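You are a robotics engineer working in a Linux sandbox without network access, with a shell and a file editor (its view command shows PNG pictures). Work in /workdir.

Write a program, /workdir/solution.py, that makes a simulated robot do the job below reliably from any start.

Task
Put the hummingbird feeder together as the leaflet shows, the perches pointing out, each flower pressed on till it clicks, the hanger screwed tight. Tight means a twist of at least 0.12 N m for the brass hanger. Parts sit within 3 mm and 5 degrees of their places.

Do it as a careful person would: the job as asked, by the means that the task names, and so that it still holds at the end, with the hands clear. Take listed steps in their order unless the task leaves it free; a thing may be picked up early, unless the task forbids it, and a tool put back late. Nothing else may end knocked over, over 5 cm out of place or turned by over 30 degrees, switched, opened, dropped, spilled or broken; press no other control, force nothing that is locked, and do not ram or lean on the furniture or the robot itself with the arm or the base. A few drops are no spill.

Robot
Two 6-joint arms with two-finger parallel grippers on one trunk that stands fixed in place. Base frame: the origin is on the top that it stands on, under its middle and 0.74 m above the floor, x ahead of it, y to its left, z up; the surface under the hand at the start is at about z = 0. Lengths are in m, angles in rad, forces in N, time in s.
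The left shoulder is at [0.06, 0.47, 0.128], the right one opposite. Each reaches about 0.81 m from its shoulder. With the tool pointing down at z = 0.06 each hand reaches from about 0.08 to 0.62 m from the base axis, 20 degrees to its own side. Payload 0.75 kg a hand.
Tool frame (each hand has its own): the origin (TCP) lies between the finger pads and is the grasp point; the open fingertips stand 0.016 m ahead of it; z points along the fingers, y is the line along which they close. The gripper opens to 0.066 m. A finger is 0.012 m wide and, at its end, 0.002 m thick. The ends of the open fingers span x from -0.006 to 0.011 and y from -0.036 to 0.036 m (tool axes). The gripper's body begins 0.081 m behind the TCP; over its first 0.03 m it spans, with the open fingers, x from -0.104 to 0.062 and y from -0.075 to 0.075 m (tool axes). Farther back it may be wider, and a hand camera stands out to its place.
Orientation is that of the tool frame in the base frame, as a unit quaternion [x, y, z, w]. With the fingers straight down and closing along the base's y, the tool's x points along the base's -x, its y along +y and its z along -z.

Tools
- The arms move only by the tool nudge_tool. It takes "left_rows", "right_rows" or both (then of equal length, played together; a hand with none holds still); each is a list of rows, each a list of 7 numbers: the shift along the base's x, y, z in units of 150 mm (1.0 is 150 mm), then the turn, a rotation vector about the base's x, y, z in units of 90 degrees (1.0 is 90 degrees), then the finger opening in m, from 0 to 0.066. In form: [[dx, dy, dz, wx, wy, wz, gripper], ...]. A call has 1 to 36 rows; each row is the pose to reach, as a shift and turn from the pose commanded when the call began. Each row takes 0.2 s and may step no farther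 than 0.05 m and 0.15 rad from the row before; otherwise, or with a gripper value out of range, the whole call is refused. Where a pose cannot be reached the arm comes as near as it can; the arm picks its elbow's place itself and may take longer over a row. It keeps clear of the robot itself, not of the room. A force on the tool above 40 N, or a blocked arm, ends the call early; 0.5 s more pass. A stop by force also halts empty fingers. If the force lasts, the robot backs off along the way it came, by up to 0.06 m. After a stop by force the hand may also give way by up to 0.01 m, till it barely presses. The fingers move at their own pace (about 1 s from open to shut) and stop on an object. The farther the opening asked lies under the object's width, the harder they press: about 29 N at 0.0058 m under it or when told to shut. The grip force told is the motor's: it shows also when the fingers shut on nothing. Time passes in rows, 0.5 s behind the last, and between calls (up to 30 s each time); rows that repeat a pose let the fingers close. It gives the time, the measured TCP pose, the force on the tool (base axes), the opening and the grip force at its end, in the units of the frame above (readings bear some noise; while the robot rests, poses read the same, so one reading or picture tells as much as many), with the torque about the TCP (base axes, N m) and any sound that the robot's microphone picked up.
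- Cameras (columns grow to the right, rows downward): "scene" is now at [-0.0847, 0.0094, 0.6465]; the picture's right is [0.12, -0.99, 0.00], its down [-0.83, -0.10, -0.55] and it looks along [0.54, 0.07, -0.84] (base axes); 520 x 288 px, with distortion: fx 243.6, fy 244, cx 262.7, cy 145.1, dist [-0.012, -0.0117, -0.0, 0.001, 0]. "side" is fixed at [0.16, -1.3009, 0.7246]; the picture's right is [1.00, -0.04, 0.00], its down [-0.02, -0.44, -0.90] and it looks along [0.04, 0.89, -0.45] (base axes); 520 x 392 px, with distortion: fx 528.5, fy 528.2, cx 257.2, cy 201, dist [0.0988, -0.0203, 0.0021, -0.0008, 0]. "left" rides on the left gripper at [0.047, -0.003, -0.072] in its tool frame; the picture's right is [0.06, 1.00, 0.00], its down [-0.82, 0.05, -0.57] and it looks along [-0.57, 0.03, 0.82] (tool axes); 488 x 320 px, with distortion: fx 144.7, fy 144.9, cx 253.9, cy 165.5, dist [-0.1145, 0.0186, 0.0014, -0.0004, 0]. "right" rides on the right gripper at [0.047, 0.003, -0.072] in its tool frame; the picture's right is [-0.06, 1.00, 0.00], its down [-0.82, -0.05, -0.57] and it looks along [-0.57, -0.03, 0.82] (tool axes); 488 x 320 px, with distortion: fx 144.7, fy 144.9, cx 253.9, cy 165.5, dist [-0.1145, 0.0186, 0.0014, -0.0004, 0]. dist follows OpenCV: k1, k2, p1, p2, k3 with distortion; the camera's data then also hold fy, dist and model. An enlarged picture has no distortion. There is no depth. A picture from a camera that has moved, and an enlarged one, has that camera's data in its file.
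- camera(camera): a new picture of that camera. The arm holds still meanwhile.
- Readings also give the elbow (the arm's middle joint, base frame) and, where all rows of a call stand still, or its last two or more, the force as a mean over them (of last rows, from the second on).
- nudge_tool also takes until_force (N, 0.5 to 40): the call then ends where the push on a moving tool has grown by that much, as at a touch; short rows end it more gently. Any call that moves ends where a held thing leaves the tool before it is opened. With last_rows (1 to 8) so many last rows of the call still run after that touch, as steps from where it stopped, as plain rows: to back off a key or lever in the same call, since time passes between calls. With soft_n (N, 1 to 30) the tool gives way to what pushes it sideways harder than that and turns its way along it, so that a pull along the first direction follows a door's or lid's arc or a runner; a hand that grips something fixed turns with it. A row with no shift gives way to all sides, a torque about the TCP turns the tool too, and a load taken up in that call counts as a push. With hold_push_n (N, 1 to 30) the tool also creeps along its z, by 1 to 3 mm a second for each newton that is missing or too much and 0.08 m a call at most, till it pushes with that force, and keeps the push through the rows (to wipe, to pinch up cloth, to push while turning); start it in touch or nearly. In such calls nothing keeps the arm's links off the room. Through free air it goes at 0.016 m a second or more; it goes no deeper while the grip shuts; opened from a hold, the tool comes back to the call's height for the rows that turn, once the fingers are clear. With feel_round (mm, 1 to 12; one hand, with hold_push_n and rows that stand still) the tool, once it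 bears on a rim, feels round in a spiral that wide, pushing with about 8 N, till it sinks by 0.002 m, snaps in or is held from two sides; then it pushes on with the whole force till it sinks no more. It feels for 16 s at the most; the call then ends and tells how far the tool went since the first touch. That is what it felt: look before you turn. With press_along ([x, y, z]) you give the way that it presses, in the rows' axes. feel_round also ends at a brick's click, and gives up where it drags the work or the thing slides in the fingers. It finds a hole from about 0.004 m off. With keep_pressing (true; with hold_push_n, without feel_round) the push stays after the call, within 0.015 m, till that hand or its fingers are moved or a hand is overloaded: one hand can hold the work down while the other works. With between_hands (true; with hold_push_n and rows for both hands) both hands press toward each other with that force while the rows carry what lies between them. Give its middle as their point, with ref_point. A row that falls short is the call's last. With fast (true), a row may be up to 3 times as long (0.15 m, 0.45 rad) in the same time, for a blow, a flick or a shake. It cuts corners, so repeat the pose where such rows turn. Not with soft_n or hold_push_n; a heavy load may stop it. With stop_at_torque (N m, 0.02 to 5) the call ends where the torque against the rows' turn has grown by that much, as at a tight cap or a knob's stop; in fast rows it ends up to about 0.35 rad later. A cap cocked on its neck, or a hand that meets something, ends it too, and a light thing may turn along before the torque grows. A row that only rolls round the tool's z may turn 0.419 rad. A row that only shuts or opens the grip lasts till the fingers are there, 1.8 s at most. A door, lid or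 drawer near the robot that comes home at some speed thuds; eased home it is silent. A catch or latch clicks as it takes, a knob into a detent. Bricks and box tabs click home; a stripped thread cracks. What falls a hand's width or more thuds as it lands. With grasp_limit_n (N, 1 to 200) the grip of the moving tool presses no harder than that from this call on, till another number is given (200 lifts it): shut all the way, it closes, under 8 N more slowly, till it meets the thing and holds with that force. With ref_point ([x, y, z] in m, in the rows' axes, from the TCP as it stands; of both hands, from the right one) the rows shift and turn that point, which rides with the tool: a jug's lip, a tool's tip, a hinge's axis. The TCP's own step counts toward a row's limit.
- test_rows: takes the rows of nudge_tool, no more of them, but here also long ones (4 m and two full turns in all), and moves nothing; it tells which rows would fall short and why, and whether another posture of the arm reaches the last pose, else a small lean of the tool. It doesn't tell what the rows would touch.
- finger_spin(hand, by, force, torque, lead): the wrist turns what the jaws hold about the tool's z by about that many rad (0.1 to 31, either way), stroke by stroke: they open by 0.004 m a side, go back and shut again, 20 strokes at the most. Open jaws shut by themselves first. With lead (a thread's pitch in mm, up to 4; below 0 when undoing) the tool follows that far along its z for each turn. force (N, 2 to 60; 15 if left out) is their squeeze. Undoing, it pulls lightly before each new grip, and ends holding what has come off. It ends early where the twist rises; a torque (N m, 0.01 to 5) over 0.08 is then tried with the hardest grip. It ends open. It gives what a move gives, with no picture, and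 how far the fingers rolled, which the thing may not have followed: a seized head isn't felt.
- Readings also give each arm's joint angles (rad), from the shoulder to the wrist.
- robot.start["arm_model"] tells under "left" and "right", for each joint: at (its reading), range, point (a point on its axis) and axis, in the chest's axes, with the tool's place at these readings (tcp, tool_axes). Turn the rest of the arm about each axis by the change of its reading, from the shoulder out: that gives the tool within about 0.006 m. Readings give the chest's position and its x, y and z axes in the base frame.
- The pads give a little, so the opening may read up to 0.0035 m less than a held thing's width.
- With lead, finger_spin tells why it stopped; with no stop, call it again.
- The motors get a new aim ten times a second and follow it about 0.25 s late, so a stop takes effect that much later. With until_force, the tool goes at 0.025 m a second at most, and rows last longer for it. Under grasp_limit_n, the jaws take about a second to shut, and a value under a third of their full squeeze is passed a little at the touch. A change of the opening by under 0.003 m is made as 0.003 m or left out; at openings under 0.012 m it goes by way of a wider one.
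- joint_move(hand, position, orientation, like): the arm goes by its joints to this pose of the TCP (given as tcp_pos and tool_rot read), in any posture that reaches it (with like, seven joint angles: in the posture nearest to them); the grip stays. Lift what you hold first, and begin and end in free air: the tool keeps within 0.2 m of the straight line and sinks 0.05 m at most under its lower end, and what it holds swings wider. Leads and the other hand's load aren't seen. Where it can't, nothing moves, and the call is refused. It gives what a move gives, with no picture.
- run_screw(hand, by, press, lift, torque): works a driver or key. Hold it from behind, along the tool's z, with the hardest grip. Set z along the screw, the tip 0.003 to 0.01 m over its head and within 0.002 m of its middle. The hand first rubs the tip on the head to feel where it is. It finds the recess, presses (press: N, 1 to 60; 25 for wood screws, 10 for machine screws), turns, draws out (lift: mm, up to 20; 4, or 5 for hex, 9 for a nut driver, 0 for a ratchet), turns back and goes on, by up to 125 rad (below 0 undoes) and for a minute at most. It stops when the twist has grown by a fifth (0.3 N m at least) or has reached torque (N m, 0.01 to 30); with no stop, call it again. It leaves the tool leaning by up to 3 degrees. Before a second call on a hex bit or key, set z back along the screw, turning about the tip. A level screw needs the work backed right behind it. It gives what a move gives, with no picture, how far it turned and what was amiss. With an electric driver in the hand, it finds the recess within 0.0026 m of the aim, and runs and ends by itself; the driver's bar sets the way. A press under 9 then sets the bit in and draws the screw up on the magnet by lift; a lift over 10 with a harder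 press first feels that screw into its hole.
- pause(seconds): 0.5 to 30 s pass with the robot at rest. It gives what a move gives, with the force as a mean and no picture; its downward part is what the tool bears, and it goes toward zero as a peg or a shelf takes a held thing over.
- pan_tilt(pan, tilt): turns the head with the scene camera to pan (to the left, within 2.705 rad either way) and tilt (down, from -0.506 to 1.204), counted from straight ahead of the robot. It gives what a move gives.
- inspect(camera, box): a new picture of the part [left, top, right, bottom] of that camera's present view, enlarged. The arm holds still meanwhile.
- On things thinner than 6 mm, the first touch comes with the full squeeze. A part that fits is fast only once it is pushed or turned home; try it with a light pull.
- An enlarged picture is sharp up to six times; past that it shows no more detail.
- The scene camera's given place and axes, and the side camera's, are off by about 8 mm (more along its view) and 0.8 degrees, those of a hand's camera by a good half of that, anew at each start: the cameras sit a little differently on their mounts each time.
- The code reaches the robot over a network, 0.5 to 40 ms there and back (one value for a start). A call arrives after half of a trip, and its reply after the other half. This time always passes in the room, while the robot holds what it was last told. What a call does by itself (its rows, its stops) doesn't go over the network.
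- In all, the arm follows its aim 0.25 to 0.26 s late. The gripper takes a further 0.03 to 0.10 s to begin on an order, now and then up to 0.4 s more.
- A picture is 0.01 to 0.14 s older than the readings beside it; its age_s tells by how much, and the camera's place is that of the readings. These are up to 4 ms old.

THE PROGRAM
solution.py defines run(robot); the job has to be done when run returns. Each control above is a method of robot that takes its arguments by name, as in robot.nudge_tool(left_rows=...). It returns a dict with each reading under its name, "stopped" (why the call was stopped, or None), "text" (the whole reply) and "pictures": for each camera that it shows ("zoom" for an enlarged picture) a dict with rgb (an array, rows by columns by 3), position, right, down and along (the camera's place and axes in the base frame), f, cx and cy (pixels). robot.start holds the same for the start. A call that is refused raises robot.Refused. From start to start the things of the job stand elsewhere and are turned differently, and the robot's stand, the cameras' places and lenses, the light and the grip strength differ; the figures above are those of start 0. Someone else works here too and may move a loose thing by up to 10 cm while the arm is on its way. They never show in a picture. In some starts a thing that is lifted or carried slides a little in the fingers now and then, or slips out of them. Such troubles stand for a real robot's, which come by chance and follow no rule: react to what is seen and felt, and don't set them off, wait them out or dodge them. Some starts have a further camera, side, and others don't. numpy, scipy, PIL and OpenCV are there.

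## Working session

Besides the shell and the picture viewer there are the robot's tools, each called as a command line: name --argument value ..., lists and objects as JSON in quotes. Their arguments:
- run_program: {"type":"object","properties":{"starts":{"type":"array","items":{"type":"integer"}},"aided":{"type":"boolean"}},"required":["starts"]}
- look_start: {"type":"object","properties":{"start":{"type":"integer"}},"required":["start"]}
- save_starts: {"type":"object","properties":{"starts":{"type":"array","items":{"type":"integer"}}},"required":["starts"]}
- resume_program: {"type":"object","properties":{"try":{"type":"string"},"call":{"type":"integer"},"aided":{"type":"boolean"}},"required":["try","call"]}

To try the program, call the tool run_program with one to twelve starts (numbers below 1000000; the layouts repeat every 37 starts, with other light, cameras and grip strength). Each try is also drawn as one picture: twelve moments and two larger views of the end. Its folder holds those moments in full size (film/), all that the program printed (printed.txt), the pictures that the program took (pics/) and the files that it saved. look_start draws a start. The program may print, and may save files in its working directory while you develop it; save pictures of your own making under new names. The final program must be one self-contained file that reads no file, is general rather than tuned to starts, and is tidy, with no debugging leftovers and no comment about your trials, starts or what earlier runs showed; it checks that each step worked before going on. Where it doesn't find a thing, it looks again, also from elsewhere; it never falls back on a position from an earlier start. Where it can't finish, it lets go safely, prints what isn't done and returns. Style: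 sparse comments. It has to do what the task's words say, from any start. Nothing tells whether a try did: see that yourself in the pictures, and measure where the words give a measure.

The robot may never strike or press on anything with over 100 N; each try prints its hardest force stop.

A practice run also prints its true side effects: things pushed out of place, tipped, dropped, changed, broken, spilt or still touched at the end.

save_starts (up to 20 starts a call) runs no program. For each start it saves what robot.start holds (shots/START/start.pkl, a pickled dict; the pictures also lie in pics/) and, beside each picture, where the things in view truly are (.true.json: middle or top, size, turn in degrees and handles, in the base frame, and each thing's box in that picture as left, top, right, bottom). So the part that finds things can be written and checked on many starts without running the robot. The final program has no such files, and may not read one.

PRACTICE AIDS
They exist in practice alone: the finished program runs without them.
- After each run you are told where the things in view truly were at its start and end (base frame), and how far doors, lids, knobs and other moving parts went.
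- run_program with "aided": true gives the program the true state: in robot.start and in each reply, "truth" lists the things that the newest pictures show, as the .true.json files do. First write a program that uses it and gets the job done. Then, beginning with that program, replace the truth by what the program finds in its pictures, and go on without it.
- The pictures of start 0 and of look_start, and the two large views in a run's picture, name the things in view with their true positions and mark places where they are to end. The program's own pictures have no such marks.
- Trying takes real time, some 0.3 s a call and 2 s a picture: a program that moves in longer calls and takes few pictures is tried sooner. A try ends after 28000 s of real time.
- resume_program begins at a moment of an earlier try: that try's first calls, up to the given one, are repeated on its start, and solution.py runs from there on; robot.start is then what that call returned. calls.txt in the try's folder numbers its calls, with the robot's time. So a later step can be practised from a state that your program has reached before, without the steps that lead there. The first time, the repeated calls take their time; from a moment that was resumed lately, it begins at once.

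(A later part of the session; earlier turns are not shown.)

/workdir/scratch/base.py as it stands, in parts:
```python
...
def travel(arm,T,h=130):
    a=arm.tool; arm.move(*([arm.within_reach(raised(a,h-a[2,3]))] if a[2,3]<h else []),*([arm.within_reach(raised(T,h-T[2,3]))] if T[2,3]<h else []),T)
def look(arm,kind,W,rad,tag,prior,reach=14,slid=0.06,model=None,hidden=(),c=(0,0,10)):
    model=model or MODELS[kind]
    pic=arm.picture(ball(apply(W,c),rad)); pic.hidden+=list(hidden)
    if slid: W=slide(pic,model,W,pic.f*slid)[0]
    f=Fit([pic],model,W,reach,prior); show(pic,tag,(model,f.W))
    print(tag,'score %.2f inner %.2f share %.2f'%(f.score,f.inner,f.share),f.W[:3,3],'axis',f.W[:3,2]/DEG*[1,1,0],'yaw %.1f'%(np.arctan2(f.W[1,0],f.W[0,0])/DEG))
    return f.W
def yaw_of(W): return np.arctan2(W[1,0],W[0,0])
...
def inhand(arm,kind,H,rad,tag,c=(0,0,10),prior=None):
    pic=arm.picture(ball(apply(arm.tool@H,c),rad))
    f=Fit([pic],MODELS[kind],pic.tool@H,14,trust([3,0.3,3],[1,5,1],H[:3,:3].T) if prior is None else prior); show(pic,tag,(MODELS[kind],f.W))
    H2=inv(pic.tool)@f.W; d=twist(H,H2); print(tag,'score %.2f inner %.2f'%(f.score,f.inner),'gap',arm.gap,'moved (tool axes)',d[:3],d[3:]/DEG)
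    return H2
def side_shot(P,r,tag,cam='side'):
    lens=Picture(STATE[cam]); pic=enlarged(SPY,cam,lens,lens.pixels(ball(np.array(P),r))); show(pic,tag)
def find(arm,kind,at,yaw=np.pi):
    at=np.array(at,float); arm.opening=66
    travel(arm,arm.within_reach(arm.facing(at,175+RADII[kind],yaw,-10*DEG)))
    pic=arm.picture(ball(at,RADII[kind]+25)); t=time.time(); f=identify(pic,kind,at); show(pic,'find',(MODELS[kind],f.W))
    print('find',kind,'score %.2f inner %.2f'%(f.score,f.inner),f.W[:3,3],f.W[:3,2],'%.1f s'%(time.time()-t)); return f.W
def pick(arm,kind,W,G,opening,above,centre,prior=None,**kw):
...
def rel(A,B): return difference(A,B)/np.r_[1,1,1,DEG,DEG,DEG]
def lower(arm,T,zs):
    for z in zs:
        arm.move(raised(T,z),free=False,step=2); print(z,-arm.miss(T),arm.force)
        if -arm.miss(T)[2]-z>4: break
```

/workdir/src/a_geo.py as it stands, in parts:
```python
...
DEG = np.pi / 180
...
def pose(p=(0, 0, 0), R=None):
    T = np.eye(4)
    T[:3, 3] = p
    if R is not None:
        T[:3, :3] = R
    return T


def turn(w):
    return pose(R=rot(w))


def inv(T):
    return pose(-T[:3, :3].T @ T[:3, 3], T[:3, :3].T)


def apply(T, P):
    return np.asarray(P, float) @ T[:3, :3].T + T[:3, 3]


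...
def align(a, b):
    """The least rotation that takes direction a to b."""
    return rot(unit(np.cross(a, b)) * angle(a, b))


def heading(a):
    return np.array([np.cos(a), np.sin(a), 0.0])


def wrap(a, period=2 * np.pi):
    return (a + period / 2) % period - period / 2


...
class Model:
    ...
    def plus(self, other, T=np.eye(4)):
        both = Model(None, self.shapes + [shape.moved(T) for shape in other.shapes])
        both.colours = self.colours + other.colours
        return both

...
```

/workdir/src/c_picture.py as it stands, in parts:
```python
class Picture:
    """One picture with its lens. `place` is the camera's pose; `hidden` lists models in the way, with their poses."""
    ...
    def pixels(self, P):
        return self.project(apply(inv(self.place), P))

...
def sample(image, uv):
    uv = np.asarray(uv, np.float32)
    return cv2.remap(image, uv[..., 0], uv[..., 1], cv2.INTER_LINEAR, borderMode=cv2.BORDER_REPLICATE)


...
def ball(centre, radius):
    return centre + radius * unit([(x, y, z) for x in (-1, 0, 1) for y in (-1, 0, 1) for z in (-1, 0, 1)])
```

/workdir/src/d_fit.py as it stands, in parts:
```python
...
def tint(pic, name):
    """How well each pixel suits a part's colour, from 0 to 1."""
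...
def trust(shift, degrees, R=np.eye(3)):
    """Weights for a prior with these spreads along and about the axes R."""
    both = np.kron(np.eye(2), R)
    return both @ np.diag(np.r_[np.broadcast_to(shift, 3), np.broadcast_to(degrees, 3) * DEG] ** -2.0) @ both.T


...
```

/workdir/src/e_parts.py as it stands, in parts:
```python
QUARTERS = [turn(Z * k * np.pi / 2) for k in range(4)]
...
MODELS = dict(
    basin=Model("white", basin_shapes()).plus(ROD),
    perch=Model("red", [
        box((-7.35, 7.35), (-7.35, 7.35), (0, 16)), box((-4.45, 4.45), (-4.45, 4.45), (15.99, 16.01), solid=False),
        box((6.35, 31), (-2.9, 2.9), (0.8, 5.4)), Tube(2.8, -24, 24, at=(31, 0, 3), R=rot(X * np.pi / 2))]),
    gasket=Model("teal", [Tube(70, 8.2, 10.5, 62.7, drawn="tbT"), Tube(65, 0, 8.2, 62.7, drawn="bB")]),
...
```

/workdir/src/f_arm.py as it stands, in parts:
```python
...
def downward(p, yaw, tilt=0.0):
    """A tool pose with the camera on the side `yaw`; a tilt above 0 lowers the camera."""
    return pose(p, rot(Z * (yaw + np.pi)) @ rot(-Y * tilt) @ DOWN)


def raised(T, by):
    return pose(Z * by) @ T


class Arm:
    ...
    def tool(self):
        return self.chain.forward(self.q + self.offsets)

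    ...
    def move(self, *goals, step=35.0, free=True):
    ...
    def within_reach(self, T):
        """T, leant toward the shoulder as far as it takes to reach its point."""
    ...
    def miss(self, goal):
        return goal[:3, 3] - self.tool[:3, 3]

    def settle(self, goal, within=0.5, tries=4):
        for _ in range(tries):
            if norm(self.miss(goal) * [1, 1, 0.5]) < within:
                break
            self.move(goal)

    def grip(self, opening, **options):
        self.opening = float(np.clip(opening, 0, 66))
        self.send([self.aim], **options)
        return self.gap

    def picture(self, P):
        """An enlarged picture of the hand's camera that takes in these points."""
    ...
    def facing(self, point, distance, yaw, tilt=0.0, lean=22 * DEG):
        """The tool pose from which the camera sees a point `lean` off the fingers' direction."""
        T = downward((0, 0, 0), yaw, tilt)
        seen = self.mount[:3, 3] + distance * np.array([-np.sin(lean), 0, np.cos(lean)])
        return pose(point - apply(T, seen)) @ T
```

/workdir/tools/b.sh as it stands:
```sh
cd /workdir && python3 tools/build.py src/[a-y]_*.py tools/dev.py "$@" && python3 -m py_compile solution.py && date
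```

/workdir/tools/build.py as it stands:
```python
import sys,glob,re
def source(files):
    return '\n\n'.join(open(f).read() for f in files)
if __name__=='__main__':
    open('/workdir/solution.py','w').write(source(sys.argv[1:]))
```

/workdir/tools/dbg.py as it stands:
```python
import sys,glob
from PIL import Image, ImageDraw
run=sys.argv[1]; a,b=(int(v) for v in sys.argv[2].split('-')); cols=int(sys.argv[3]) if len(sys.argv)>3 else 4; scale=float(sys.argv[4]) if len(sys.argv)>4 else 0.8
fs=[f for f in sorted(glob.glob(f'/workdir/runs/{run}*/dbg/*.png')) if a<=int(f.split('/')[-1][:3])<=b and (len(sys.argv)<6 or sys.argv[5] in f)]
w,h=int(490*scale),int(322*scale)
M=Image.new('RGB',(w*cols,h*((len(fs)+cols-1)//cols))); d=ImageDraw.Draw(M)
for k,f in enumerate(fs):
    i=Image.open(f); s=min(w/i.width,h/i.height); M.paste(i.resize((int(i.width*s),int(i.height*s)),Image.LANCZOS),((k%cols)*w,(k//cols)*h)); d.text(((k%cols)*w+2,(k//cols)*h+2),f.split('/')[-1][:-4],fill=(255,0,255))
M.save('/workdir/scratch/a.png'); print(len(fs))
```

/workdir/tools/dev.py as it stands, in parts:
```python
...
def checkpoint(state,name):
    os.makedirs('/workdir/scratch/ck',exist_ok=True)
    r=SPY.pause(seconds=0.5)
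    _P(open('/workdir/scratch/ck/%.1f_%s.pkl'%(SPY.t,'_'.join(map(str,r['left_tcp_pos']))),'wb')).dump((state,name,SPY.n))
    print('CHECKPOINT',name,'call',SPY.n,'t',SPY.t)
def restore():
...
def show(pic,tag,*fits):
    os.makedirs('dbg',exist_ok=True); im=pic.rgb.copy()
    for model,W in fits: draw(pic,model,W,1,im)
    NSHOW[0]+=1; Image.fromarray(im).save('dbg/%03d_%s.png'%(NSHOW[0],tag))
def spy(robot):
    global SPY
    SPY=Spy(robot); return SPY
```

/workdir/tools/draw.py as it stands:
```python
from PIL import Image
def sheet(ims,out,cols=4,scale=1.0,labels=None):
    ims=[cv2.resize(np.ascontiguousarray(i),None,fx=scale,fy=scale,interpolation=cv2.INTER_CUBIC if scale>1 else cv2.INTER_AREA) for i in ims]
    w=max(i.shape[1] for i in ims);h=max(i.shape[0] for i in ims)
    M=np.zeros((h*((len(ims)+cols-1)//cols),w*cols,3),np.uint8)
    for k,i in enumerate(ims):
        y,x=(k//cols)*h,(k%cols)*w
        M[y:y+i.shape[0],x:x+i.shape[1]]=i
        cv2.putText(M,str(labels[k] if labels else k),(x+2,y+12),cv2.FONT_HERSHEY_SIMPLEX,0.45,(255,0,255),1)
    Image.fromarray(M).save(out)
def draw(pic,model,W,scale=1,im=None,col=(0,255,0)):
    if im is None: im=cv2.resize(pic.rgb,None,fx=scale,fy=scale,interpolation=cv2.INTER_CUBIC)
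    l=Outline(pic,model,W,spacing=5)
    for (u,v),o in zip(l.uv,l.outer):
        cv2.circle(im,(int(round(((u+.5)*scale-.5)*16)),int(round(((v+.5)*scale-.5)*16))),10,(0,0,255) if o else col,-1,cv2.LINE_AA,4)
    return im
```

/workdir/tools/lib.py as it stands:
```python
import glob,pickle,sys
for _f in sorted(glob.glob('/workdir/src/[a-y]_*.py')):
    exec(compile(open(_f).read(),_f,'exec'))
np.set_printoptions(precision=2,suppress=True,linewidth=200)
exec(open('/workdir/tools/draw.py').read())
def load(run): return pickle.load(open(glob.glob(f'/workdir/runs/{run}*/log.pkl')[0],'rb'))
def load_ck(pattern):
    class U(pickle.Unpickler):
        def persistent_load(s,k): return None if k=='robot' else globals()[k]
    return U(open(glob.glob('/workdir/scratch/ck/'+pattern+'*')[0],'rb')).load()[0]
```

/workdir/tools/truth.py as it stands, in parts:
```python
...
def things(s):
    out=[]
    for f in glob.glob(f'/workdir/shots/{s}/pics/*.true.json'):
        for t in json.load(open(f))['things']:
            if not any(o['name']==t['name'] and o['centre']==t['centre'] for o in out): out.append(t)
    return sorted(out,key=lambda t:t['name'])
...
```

View /workdir/scratch/a.png

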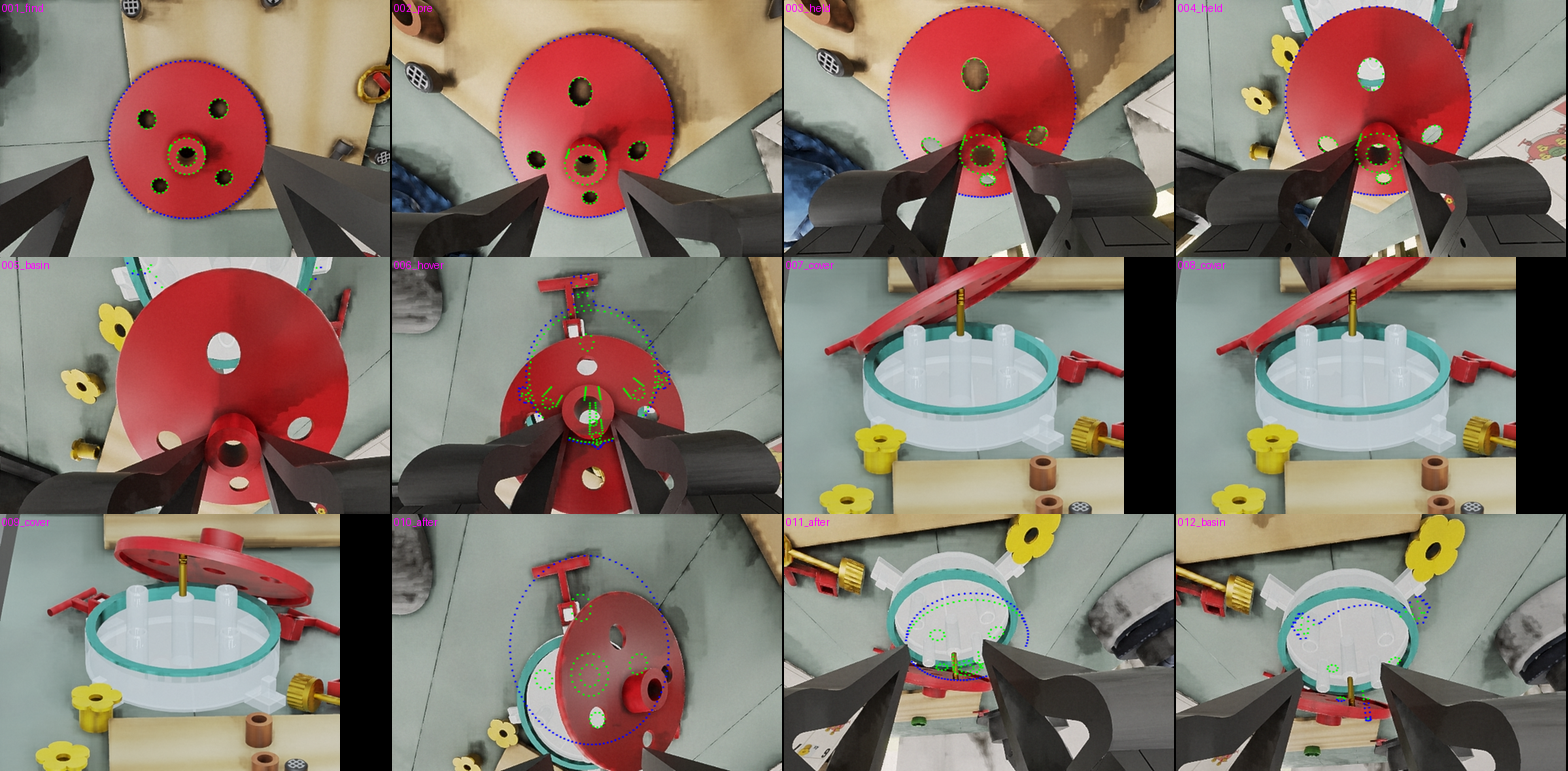

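```bash
cd /workdir && cat > scratch/exp.py <<'E'
def run(robot):
    global STATE
    robot=spy(robot); STATE,name=restore()
    L=STATE['L']; R=STATE['R']; B=STATE['B']
    travel(R,downward(apply(B,[0,0,150]),2.4))
    G0=pose([0,0,21.8])
    B=look(R,'basin',B,105,'basin',trust(5,[0.3,0.3,3]),hidden=[(MODELS['gasket'],B@G0)],slid=0.05)
    B=look(R,'basin',B,105,'basin',trust(5,[0.3,0.3,3]),hidden=[(MODELS['gasket'],B@G0)],slid=0)
    W=find(R,'cover',[394,-262,20])
    W=min((W@Q for Q in QUARTERS),key=lambda V:abs(wrap(yaw_of(V)-yaw_of(B))))
    G=downward([0,0,14+15.3],2.4-yaw_of(W))@pose([-2.5,0,0])
    H=pick(R,'cover',W,G,48,24,np.array([0,0,22]))
    H=inhand(R,'cover',H,78,'held',prior=trust([3,0.4,3],[1,3,4],H[:3,:3].T))
    seat=pose([0,0,24]); T=B@seat@inv(H)
    side=T[:3,1]*200*np.sign(-T[1,1])
    travel(R,pose(side)@raised(T,85),140)
    H=inhand(R,'cover',H,78,'held',prior=trust([3,0.4,3],[1,3,4],H[:3,:3].T))
    look(R,'basin',B,95,'basin',trust(5,[0.3,0.3,3]),hidden=[(MODELS['cover'],R.tool@H),(MODELS['gasket'],B@G0)],slid=0.02)
    T=B@seat@inv(H); R.move(raised(T,78)); R.settle(raised(T,78),0.7)
    R.move(raised(T,42),step=10);R.settle(raised(T,42),0.6); 
    pic=R.picture(ball(apply(B,[0,0,60]),90)); show(pic,'hover',(MODELS['basin'],B)); side_shot(apply(B,[0,0,30]),90,'cover')
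    lower(R,T,(30,24,18,12,8,4,0,-3,-6,-9)); side_shot(apply(B,[0,0,30]),90,'cover')
    R.grip(44); R.move(raised(R.tool,110),step=15,free=False); side_shot(apply(B,[0,0,30]),90,'cover')
    W=look(R,'cover',B@seat,95,'after',trust(10,3),slid=0); print('cover in basin',rel(B@seat,W))
    R.move(R.within_reach(R.facing(apply(B,[0,0,30]),220,-np.pi/2,25*DEG)))
    W=look(R,'cover',B@seat,125,'after',trust(10,3),slid=0); print('cover in basin',rel(B@seat,W))
    B2=look(R,'basin',B,125,'basin',trust(5,[0.3,0.3,3]),hidden=[(MODELS['cover'],W)],slid=0); print(rel(B2@seat,W))
    STATE['B']=B; STATE['C']=W; checkpoint(STATE,'cover')
E
rm scratch/ck/326*; sh tools/b.sh scratch/base.py scratch/exp.py
```

```text
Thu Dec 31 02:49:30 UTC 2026
```

resume_program --try "011_start0" --call 247

```text
start 0: the program ran to its end; ended at 334 s after 41 calls; force stops 0; side effects: none; picture: runs/015_start0/film.png
truly, at the start (base frame, m): nectar basin middle [0.201, 0.066, 0.047], turned 49.0 degrees; feeder perch middle [0.188, 0.275, 0.018], turned -79.0 degrees; feeder perch middle [0.157, 0.366, 0.013], turned -83.0 degrees; feeder perch middle [0.268, 0.243, 0.018], turned 90.0 degrees; feeder perch middle [0.219, 0.363, 0.018], turned 8.0 degrees; basin gasket middle [0.391, 0.264, 0.015], turned -90.0 degrees; feeder cover middle [0.394, -0.262, 0.027], turned 5.0 degrees; bee guard middle [0.347, -0.094, 0.023], turned -14.0 degrees; bee guard middle [0.409, -0.082, 0.013], turned -71.0 degrees; bee guard middle [0.283, -0.195, 0.023], turned -50.0 degrees; bee guard middle [0.283, -0.297, 0.023], turned 88.0 degrees; ant moat middle [0.355, 0.382, 0.023], turned -90.0 degrees; feeder flower middle [0.157, -0.08, 0.011], turned 173.0 degrees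; feeder flower middle [0.135, -0.159, 0.011], turned -98.0 degrees; feeder flower middle [0.15, -0.263, 0.014], turned -83.0 degrees; feeder flower middle [0.184, -0.343, 0.014], turned 8.0 degrees
truly, at the end (base frame, m): nectar basin middle [0.207, 0.011, 0.047], turned 89.0 degrees; feeder perch middle [0.14, 0.08, 0.016], turned 134.0 degrees; feeder perch middle [0.157, 0.366, 0.013], turned -83.0 degrees; feeder perch middle [0.308, 0.045, 0.005], turned 45.0 degrees; feeder perch middle [0.339, -0.07, 0.012], turned -32.0 degrees; basin gasket middle [0.207, 0.01, 0.027], turned -103.0 degrees; feeder cover middle [0.206, 0.01, 0.056], turned 19.0 degrees; bee guard middle [0.406, -0.119, 0.017], turned 28.0 degrees; bee guard middle [0.409, -0.082, 0.013], turned -71.0 degrees; bee guard middle [0.283, -0.195, 0.023], turned -50.0 degrees; bee guard middle [0.283, -0.297, 0.023], turned 88.0 degrees; ant moat middle [0.355, 0.382, 0.023], turned -90.0 degrees; feeder flower middle [0.157, -0.08, 0.011], turned 173.0 degrees; feeder flower middle [0.135, -0.159, 0.011], turned -98.0 degrees; feeder flower middle [0.15, -0.263, 0.014], turned -83.0 degrees; feeder flower middle [0.184, -0.343, 0.014], turned 8.0 degrees
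restore /workdir/scratch/ck/289.4_0.275_0.5567_0.2038.pkl 0.0006403124237432577
basin score 0.68 inner 0.49 share 0.60 [211.4    8.62   1.28] axis [0.02 0.26 0.  ] yaw 44.1
basin score 0.94 inner 0.62 share 0.34 [211.39   8.7    0.39] axis [0.14 0.12 0.  ] yaw 44.2
find cover score 1.00 inner 0.57 [ 398.15 -265.9     7.56] [ 0.01 -0.    1.  ] 0.2 s
pre score 1.00 inner 0.53 share 0.80 [ 397.45 -266.16    7.46] axis [ 0.63 -0.31  0.  ] yaw 29.8
miss [-0.52  1.38  0.54]
gap 30.4 29.3
held score 1.00 inner 0.57 gap 30.4 moved (tool axes) [-0.12 -0.17  0.04] [ 0.23 -0.36  0.55]
held score 1.00 inner 0.57 gap 30.4 moved (tool axes) [ 0.05 -0.   -0.09] [ 0.08 -0.05  0.2 ]
basin score 0.92 inner 0.61 share 0.31 [211.26   9.17   0.46] axis [ 0.08 -0.55  0.  ] yaw 44.2
30 [-1.42 -1.58 29.24] [0.9 1.  1.2]
24 [-0.22  0.64 25.69] [0.9 1.1 0.9]
18 [-0.47 -1.3  17.55] [0.9 1.8 1.2]
12 [-0.62 -1.17 14.49] [ 2.1  3.6 10.5]
8 [-0.66 -1.27 14.41] [-0.1  2.4 11.6]
after score 0.99 inner 0.50 share 0.92 [210.9    7.11  38.73] axis [ 0.44 -0.05  0.  ] yaw 43.6
cover in basin [-1.58 -0.79 14.34  0.33  0.1  -0.58]
after score 0.94 inner 0.39 share 0.79 [210.39   7.93  38.73] axis [0.11 0.09 0.  ] yaw 44.7
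cover in basin [-1.38  0.16 14.33 -0.01 -0.04  0.47]
basin score 0.92 inner 0.60 share 0.51 [210.63   8.22   0.36] axis [0.48 0.03 0.  ] yaw 44.2
[-0.62  0.17 14.37 -0.31 -0.23  0.44]
CHECKPOINT cover call 288 t 333.8
```

```bash
cd /workdir && python3 tools/dbg.py 015 1-16 4 0.8
```

```text
14
```

View /workdir/scratch/a.png

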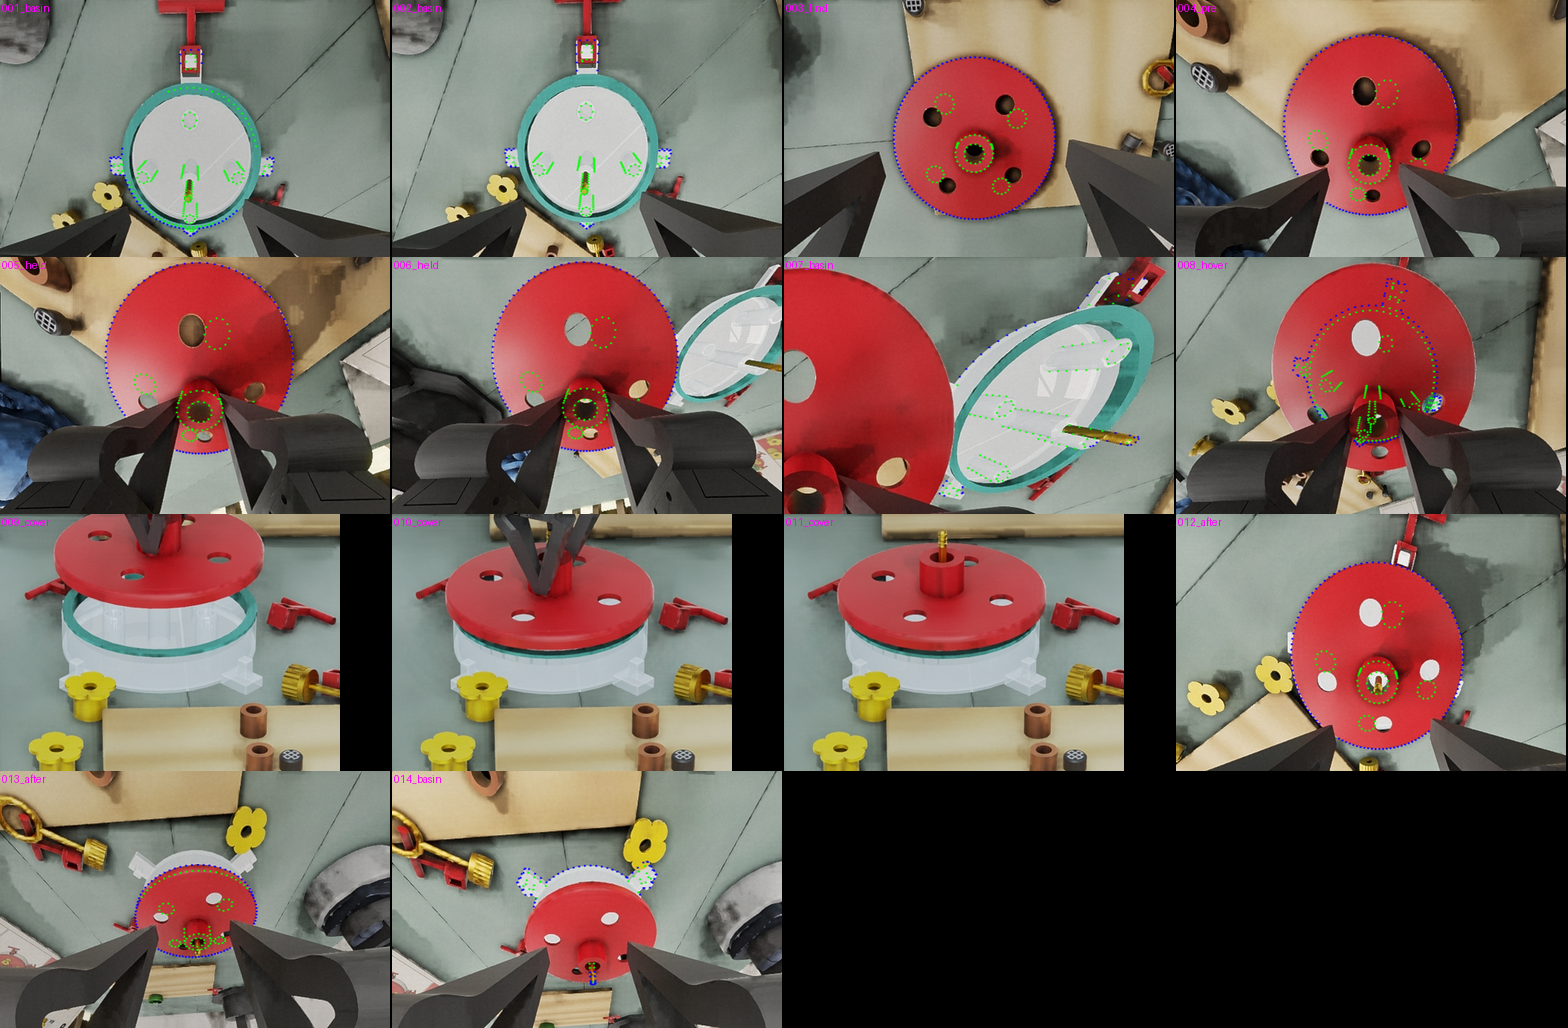

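```bash
cd /workdir && cat >> scratch/base.py <<'E'
def spun(pic,W):
    holes=np.array([46*heading(k*np.pi/2)+3*heading(j*np.pi/2)+Z*9.5 for k in range(4) for j in range(4)])
    return min((W@turn(Z*a*DEG) for a in range(-45,45,2)),key=lambda V:sample(tint(pic,'red'),pic.pixels(apply(V,holes))[None]).sum())
def assembly(parts):
    m=MODELS['basin']
    for kind,T in parts: m=m.plus(MODELS[kind],T)
    return m
PARTS=[('perch',QUARTERS[1]@pose([83,0,7.5])),('gasket',pose([0,0,21.8])),('cover',pose([0,0,25.3]))]
E
cat > scratch/exp.py <<'E'
def run(robot):
    global STATE
    robot=spy(robot); STATE,name=restore()
    L=STATE['L']; R=STATE['R']; B=STATE['B']; W=STATE['C']
    W=spun(R.picture(ball(W[:3,3],90)),W)
    G=downward([0,0,14+15.3],2.4-yaw_of(W))@pose([-2.5,0,0])
    H=pick(R,'cover',W,G,48,24,np.array([0,0,22]))
    H=inhand(R,'cover',H,78,'held',prior=trust([3,0.4,3],[1,3,4],H[:3,:3].T))
    seat=pose([0,0,25.3]); T=B@seat@inv(H)
    R.move(raised(T,22));R.settle(raised(T,22),0.6); 
    lower(R,T,(16,12,8,4,0,-3,-6,-9))
    R.grip(44); R.move(raised(R.tool,110),step=15,free=False); side_shot(apply(B,[0,0,30]),90,'cover')
    W=look(R,'cover',B@seat,95,'after',trust(10,3),slid=0); print('cover in basin',rel(B@seat,W))
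    A=assembly(PARTS)
    B=look(R,None,B,125,'asm',trust(5,[0.3,0.3,3]),slid=0,model=A); print(rel(B@seat,W))
    STATE['B']=B; checkpoint(STATE,'cover')
    for k,c in ((0,[283,-195,23]),(1,[283,-297,23])):
        W=find(R,'guard',c); W=pose(W[:3,3],align(Z,W[:3,2]))
        H=pick(R,'guard',W,downward([2.5,0,16.5+15.3],np.pi),26,14,np.array([0,0,20]))
        seat=pose(apply(QUARTERS[k],[46,0,45.6-15.3])); T=B@seat; T=pose(T[:3,3])@inv(H)
        travel(R,raised(T,70),150)
        H=inhand(R,'guard',H,16,'held',c=(0,0,18))
        B=look(R,None,B,85,'asm',trust(5,[0.3,0.3,3]),hidden=[(MODELS['guard'],R.tool@H)],slid=0,model=A,c=(0,0,35))
        T=B@seat; T=pose(T[:3,3])@inv(H); R.move(raised(T,19)); R.settle(raised(T,19),0.5,6); print('miss',R.miss(raised(T,19)))
        side_shot(apply(B,seat[:3,3]+Z*20),40,'guard')
        lower(R,T,(13,8,3,0,-3,-6))
        R.grip(22); R.move(raised(R.tool,45),step=15,free=False); side_shot(apply(B,seat[:3,3]+Z*20),40,'guard')
        W=look(R,'guard',B@seat,25,'after',trust(10,3),c=(0,0,18),slid=0); print('guard in basin',rel(B@seat,W))
    STATE['B']=B; checkpoint(STATE,'guards')
E
sh tools/b.sh scratch/base.py scratch/exp.py
```

```text
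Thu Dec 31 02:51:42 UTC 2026
```

resume_program --try "015_start0" --call 288

```text
start 0: the program ran to its end; ended at 416 s after 84 calls; force stops 0; side effects: none; picture: runs/016_start0/film.png
truly, at the start (base frame, m): nectar basin middle [0.201, 0.066, 0.047], turned 49.0 degrees; feeder perch middle [0.188, 0.275, 0.018], turned -79.0 degrees; feeder perch middle [0.157, 0.366, 0.013], turned -83.0 degrees; feeder perch middle [0.268, 0.243, 0.018], turned 90.0 degrees; feeder perch middle [0.219, 0.363, 0.018], turned 8.0 degrees; basin gasket middle [0.391, 0.264, 0.015], turned -90.0 degrees; feeder cover middle [0.394, -0.262, 0.027], turned 5.0 degrees; bee guard middle [0.347, -0.094, 0.023], turned -14.0 degrees; bee guard middle [0.409, -0.082, 0.013], turned -71.0 degrees; bee guard middle [0.283, -0.195, 0.023], turned -50.0 degrees; bee guard middle [0.283, -0.297, 0.023], turned 88.0 degrees; ant moat middle [0.355, 0.382, 0.023], turned -90.0 degrees; feeder flower middle [0.157, -0.08, 0.011], turned 173.0 degrees; feeder flower middle [0.135, -0.159, 0.011], turned -98.0 degrees; feeder flower middle [0.15, -0.263, 0.014], turned -83.0 degrees; feeder flower middle [0.184, -0.343, 0.014], turned 8.0 degrees
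truly, at the end (base frame, m): nectar basin middle [0.206, 0.013, 0.047], turned 134.0 degrees; feeder perch middle [0.11, 0.015, 0.016], turned 179.0 degrees; feeder perch middle [0.157, 0.366, 0.013], turned -83.0 degrees; feeder perch middle [0.308, 0.045, 0.005], turned 45.0 degrees; feeder perch middle [0.339, -0.07, 0.012], turned -32.0 degrees; basin gasket middle [0.207, 0.014, 0.027], turned -46.0 degrees; feeder cover middle [0.395, -0.262, 0.027], turned 1.0 degrees; bee guard middle [0.406, -0.119, 0.017], turned 30.0 degrees; bee guard middle [0.409, -0.082, 0.013], turned -71.0 degrees; bee guard middle [0.238, 0.047, 0.017], turned -49.0 degrees; bee guard middle [0.18, 0.009, 0.017], turned -63.0 degrees; ant moat middle [0.355, 0.382, 0.023], turned -90.0 degrees; feeder flower middle [0.169, -0.075, 0.014], turned 98.0 degrees; feeder flower middle [0.135, -0.159, 0.011], turned -98.0 degrees; feeder flower middle [0.15, -0.263, 0.014], turned -83.0 degrees; feeder flower middle [0.184, -0.343, 0.014], turned 8.0 degrees
restore /workdir/scratch/ck/333.8_0.276_0.5581_0.2061.pkl 0.013041472309520784
pre score 0.00 inner 0.00 share 0.00 [210.39   7.93  38.73] axis [0.11 0.09 0.  ] yaw -0.3
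miss [ 0.72  0.5  -0.  ]
gap 15.0 28.8
held score 0.13 inner 0.21 gap 15.0 moved (tool axes) [-1.51 -0.26  1.74] [2.38 1.65 0.6 ]
16 [-0.76 -1.24 13.75] [0.3 1.8 0.8]
12 [-0.83  0.05 11.63] [-1.2 -2.8 -0.7]
8 [-0.7   0.27 11.48] [-0.2  2.  10.2]
4 [-0.64  0.29 11.4 ] [-1.8 -1.1 10. ]
after score 0.31 inner 0.10 share 1.00 [212.93   8.82   9.77] axis [-0.13  0.1   0.  ] yaw 43.8
cover in basin [  1.16  -0.98 -15.91  -0.17  -0.21  -0.39]
asm score 0.19 inner 0.24 share 0.99 [212.92   8.76 -15.21] axis [0.14 0.25 0.  ] yaw 48.2
[-0.07  0.   -0.32 -0.09 -0.3  -4.36]
CHECKPOINT cover call 316 t 362.8
find guard score 0.91 inner 0.94 [ 293.   -198.97    6.66] [-0.2   0.    0.98] 0.3 s
pre score 0.66 inner 0.89 share 1.00 [ 286.67 -198.46    9.98] axis [-0.1  -0.03  0.  ] yaw 0.1
miss [-0.74 -0.49 -1.41]
gap 13.4 29.3
held score 0.93 inner 0.69 gap 13.4 moved (tool axes) [-0.36 -0.18 -0.32] [ 0.67 -0.06  0.  ]
asm score 0.12 inner 0.16 share 0.80 [211.58   7.74 -21.89] axis [0.18 0.31 0.  ] yaw 49.1
miss [-0.67 -0.21  0.22]
13 [-0.39  0.02 10.63] [1.5 0.4 1.3]
8 [-0.83  0.76  9.11] [ 5.2  9.6 -1. ]
3 [-1.74 -2.4  -2.65] [-3.9 -9.3 -0.3]
0 [-0.3  -1.07 -0.33] [ 3.5  9.6 -1.2]
-3 [-0.35 -0.78 -3.01] [0.7 2.4 8.6]
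-6 [-0.35 -0.57 -3.01] [0.2 3.1 9.5]
after score 0.97 inner 0.86 share 1.00 [242.32  43.71   5.03] axis [ 0.15 -0.05  0.  ] yaw 49.1
guard in basin [ 1.15  0.27 -3.09  0.2  -0.29  0.  ]
find guard score 0.94 inner 0.92 [ 292.06 -301.11    7.37] [-0.17 -0.    0.98] 0.3 s
pre score 0.84 inner 0.87 share 1.00 [ 286.95 -300.57    9.89] axis [-0.07  0.19  0.  ] yaw -0.0
miss [0.86 0.91 2.07]
gap 13.6 28.9
held score 0.93 inner 0.61 gap 13.6 moved (tool axes) [-0.24  0.29 -0.01] [-0.75 -0.29 -0.  ]
asm score 0.11 inner 0.26 share 0.69 [213.81   8.42 -21.1 ] axis [0.16 0.37 0.  ] yaw 52.7
miss [ 0.09 -0.45 -0.01]
13 [-0.98 -1.05 10.8 ] [0.3 3.7 1.4]
8 [ 0.08 -0.15 10.42] [-1.4 -5.2  0. ]
3 [0.76 2.75 9.02] [-2.1 -4.7  0.4]
after score 0.00 inner 0.01 share 1.00 [176.68  36.17  10.46] axis [0.32 0.6  0.  ] yaw 52.7
guard in basin [-0.64  0.3   1.34 -0.02  0.28 -0.  ]
CHECKPOINT guards call 372 t 416.3
```

```bash
cd /workdir && python3 tools/dbg.py 016 1-20 5 0.8
```

```text
19
```

View /workdir/scratch/a.png

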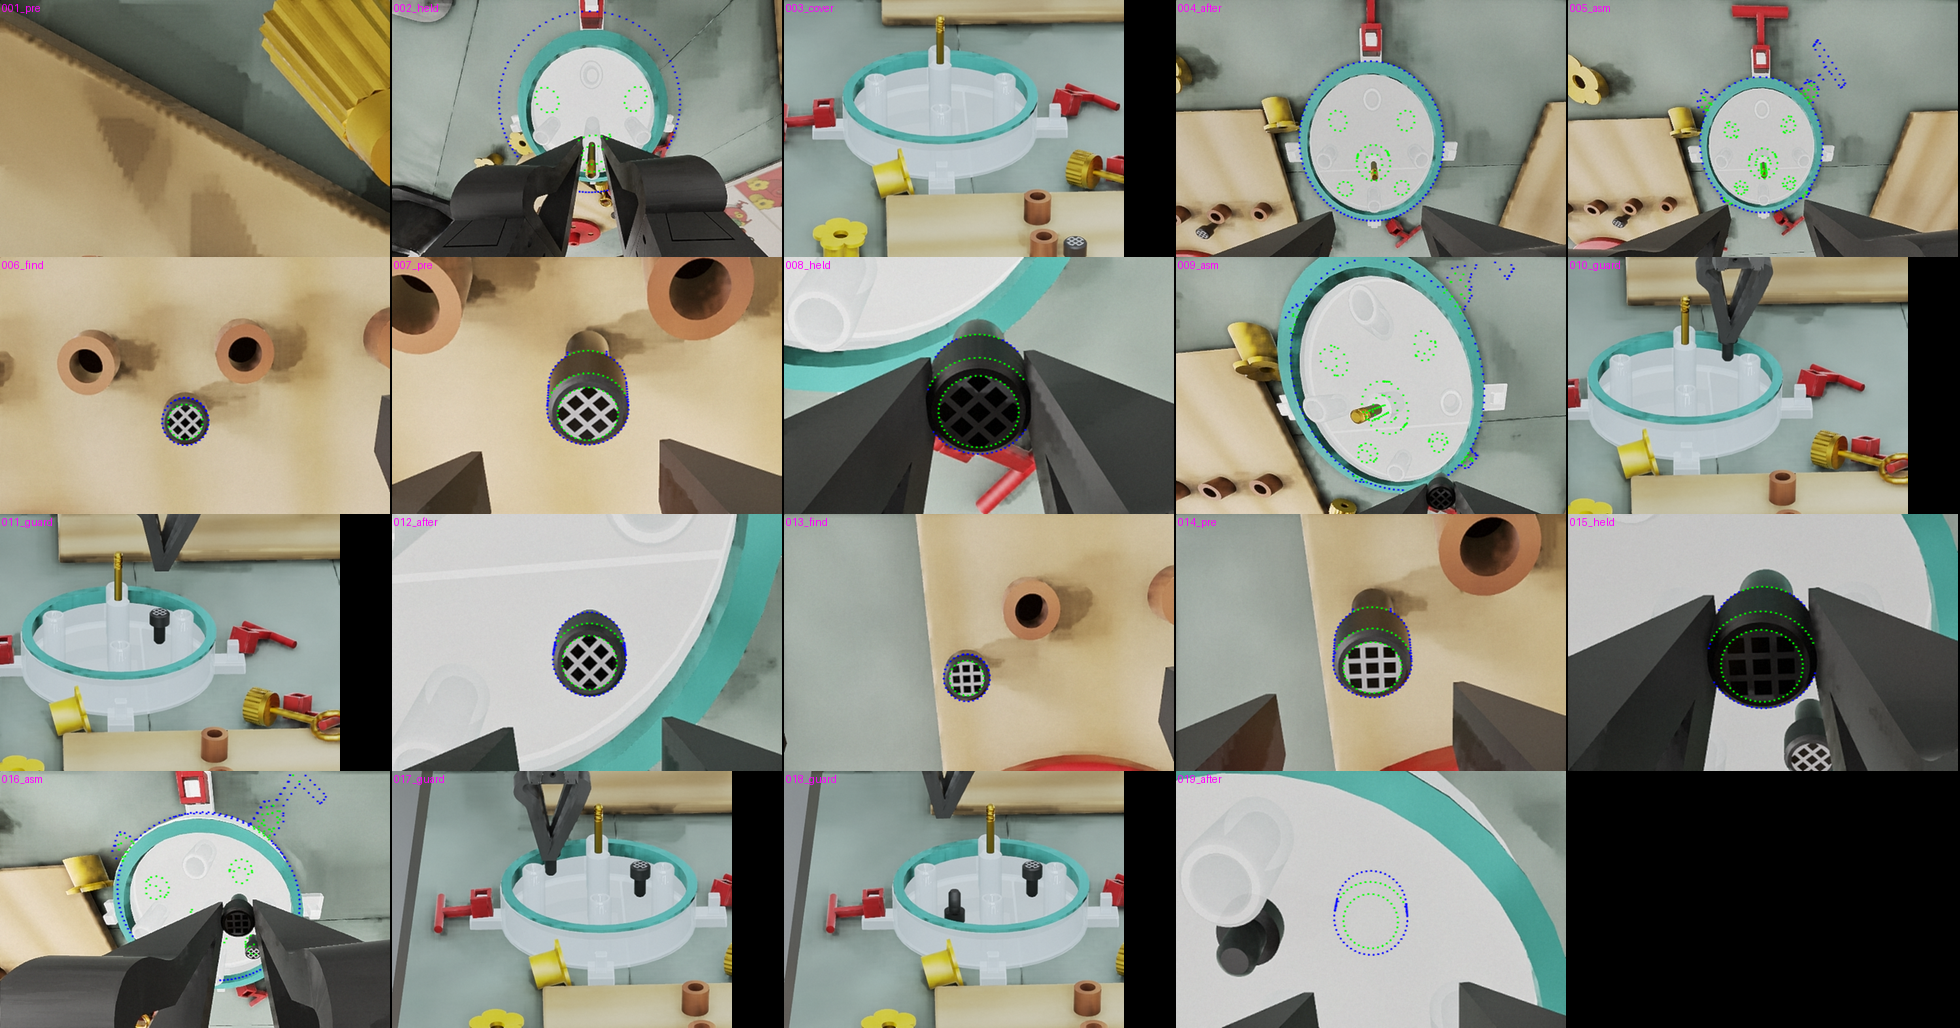

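```bash
cd /workdir
cat > scratch/t7.py <<'E'
exec(open('/workdir/tools/lib.py').read())
sys.path.insert(0,'/workdir/tools'); from truth import things
ims=[]
xs=np.arange(520,-20,-1.6); ys=np.arange(520,-520,-1.6)
P=np.stack(list(np.meshgrid(xs,ys,indexing='ij'))+[np.full((len(xs),len(ys)),8.0)],-1)
for s in range(12):
    st=pickle.load(open(f'shots/{s}/start.pkl','rb')); pic=Picture(st['pictures']['scene'])
    im=sample(pic.rgb,pic.pixels(P.reshape(-1,3)).reshape(len(xs),len(ys),2))
    for x in range(0,500,100): im[int((520-x)/1.6),::4]=(255,255,0)
    for y in range(-500,501,100): im[::4,int((520-y)/1.6)]=(255,255,0)
    ims.append(im)
sheet(ims,'scratch/a.png',3)
for s in range(20):
    T=things(s); d=lambda t,y:np.hypot(t['centre'][0]*1000-60,t['centre'][1]*1000-y)
    print(s,'nearL %.0f'%min(d(t,470) for t in T),'nearR %.0f'%min(d(t,-470) for t in T),'post %.0f'%min(np.hypot(*t['centre'][:2])*1000 for t in T),'maxx',max(t['centre'][0] for t in T),
      'farR %.0f'%max(d(t,-470) for t in T if t['name'].split()[-1] in('guard','flower','cover')),'farL %.0f'%max(d(t,470) for t in T if t['name'].split()[-1] in('perch','moat','gasket')))
E
python3 scratch/t7.py
```

```text
0 nearL 142 nearR 177 post 176 maxx 0.409 farR 522 farL 390
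1 nearL 159 nearR 228 post 97 maxx 0.463 farR 559 farL 366
2 nearL 141 nearR 258 post 108 maxx 0.43 farR 568 farL 366
3 nearL 156 nearR 138 post 231 maxx 0.391 farR 436 farL 418
4 nearL 150 nearR 142 post 168 maxx 0.443 farR 545 farL 390
5 nearL 189 nearR 144 post 155 maxx 0.442 farR 477 farL 418
6 nearL 181 nearR 175 post 226 maxx 0.391 farR 437 farL 418
7 nearL 159 nearR 221 post 135 maxx 0.421 farR 582 farL 366
8 nearL 177 nearR 150 post 162 maxx 0.393 farR 489 farL 390
9 nearL 146 nearR 225 post 148 maxx 0.468 farR 539 farL 409
10 nearL 191 nearR 207 post 152 maxx 0.423 farR 536 farL 390
11 nearL 190 nearR 215 post 158 maxx 0.391 farR 455 farL 418
12 nearL 222 nearR 156 post 197 maxx 0.401 farR 467 farL 418
13 nearL 148 nearR 256 post 145 maxx 0.476 farR 553 farL 366
14 nearL 180 nearR 141 post 205 maxx 0.431 farR 496 farL 418
15 nearL 153 nearR 186 post 195 maxx 0.477 farR 490 farL 390
16 nearL 167 nearR 148 post 223 maxx 0.453 farR 457 farL 418
17 nearL 177 nearR 149 post 205 maxx 0.45 farR 482 farL 418
18 nearL 151 nearR 218 post 170 maxx 0.442 farR 493 farL 390
19 nearL 239 nearR 235 post 110 maxx 0.392 farR 471 farL 390
```

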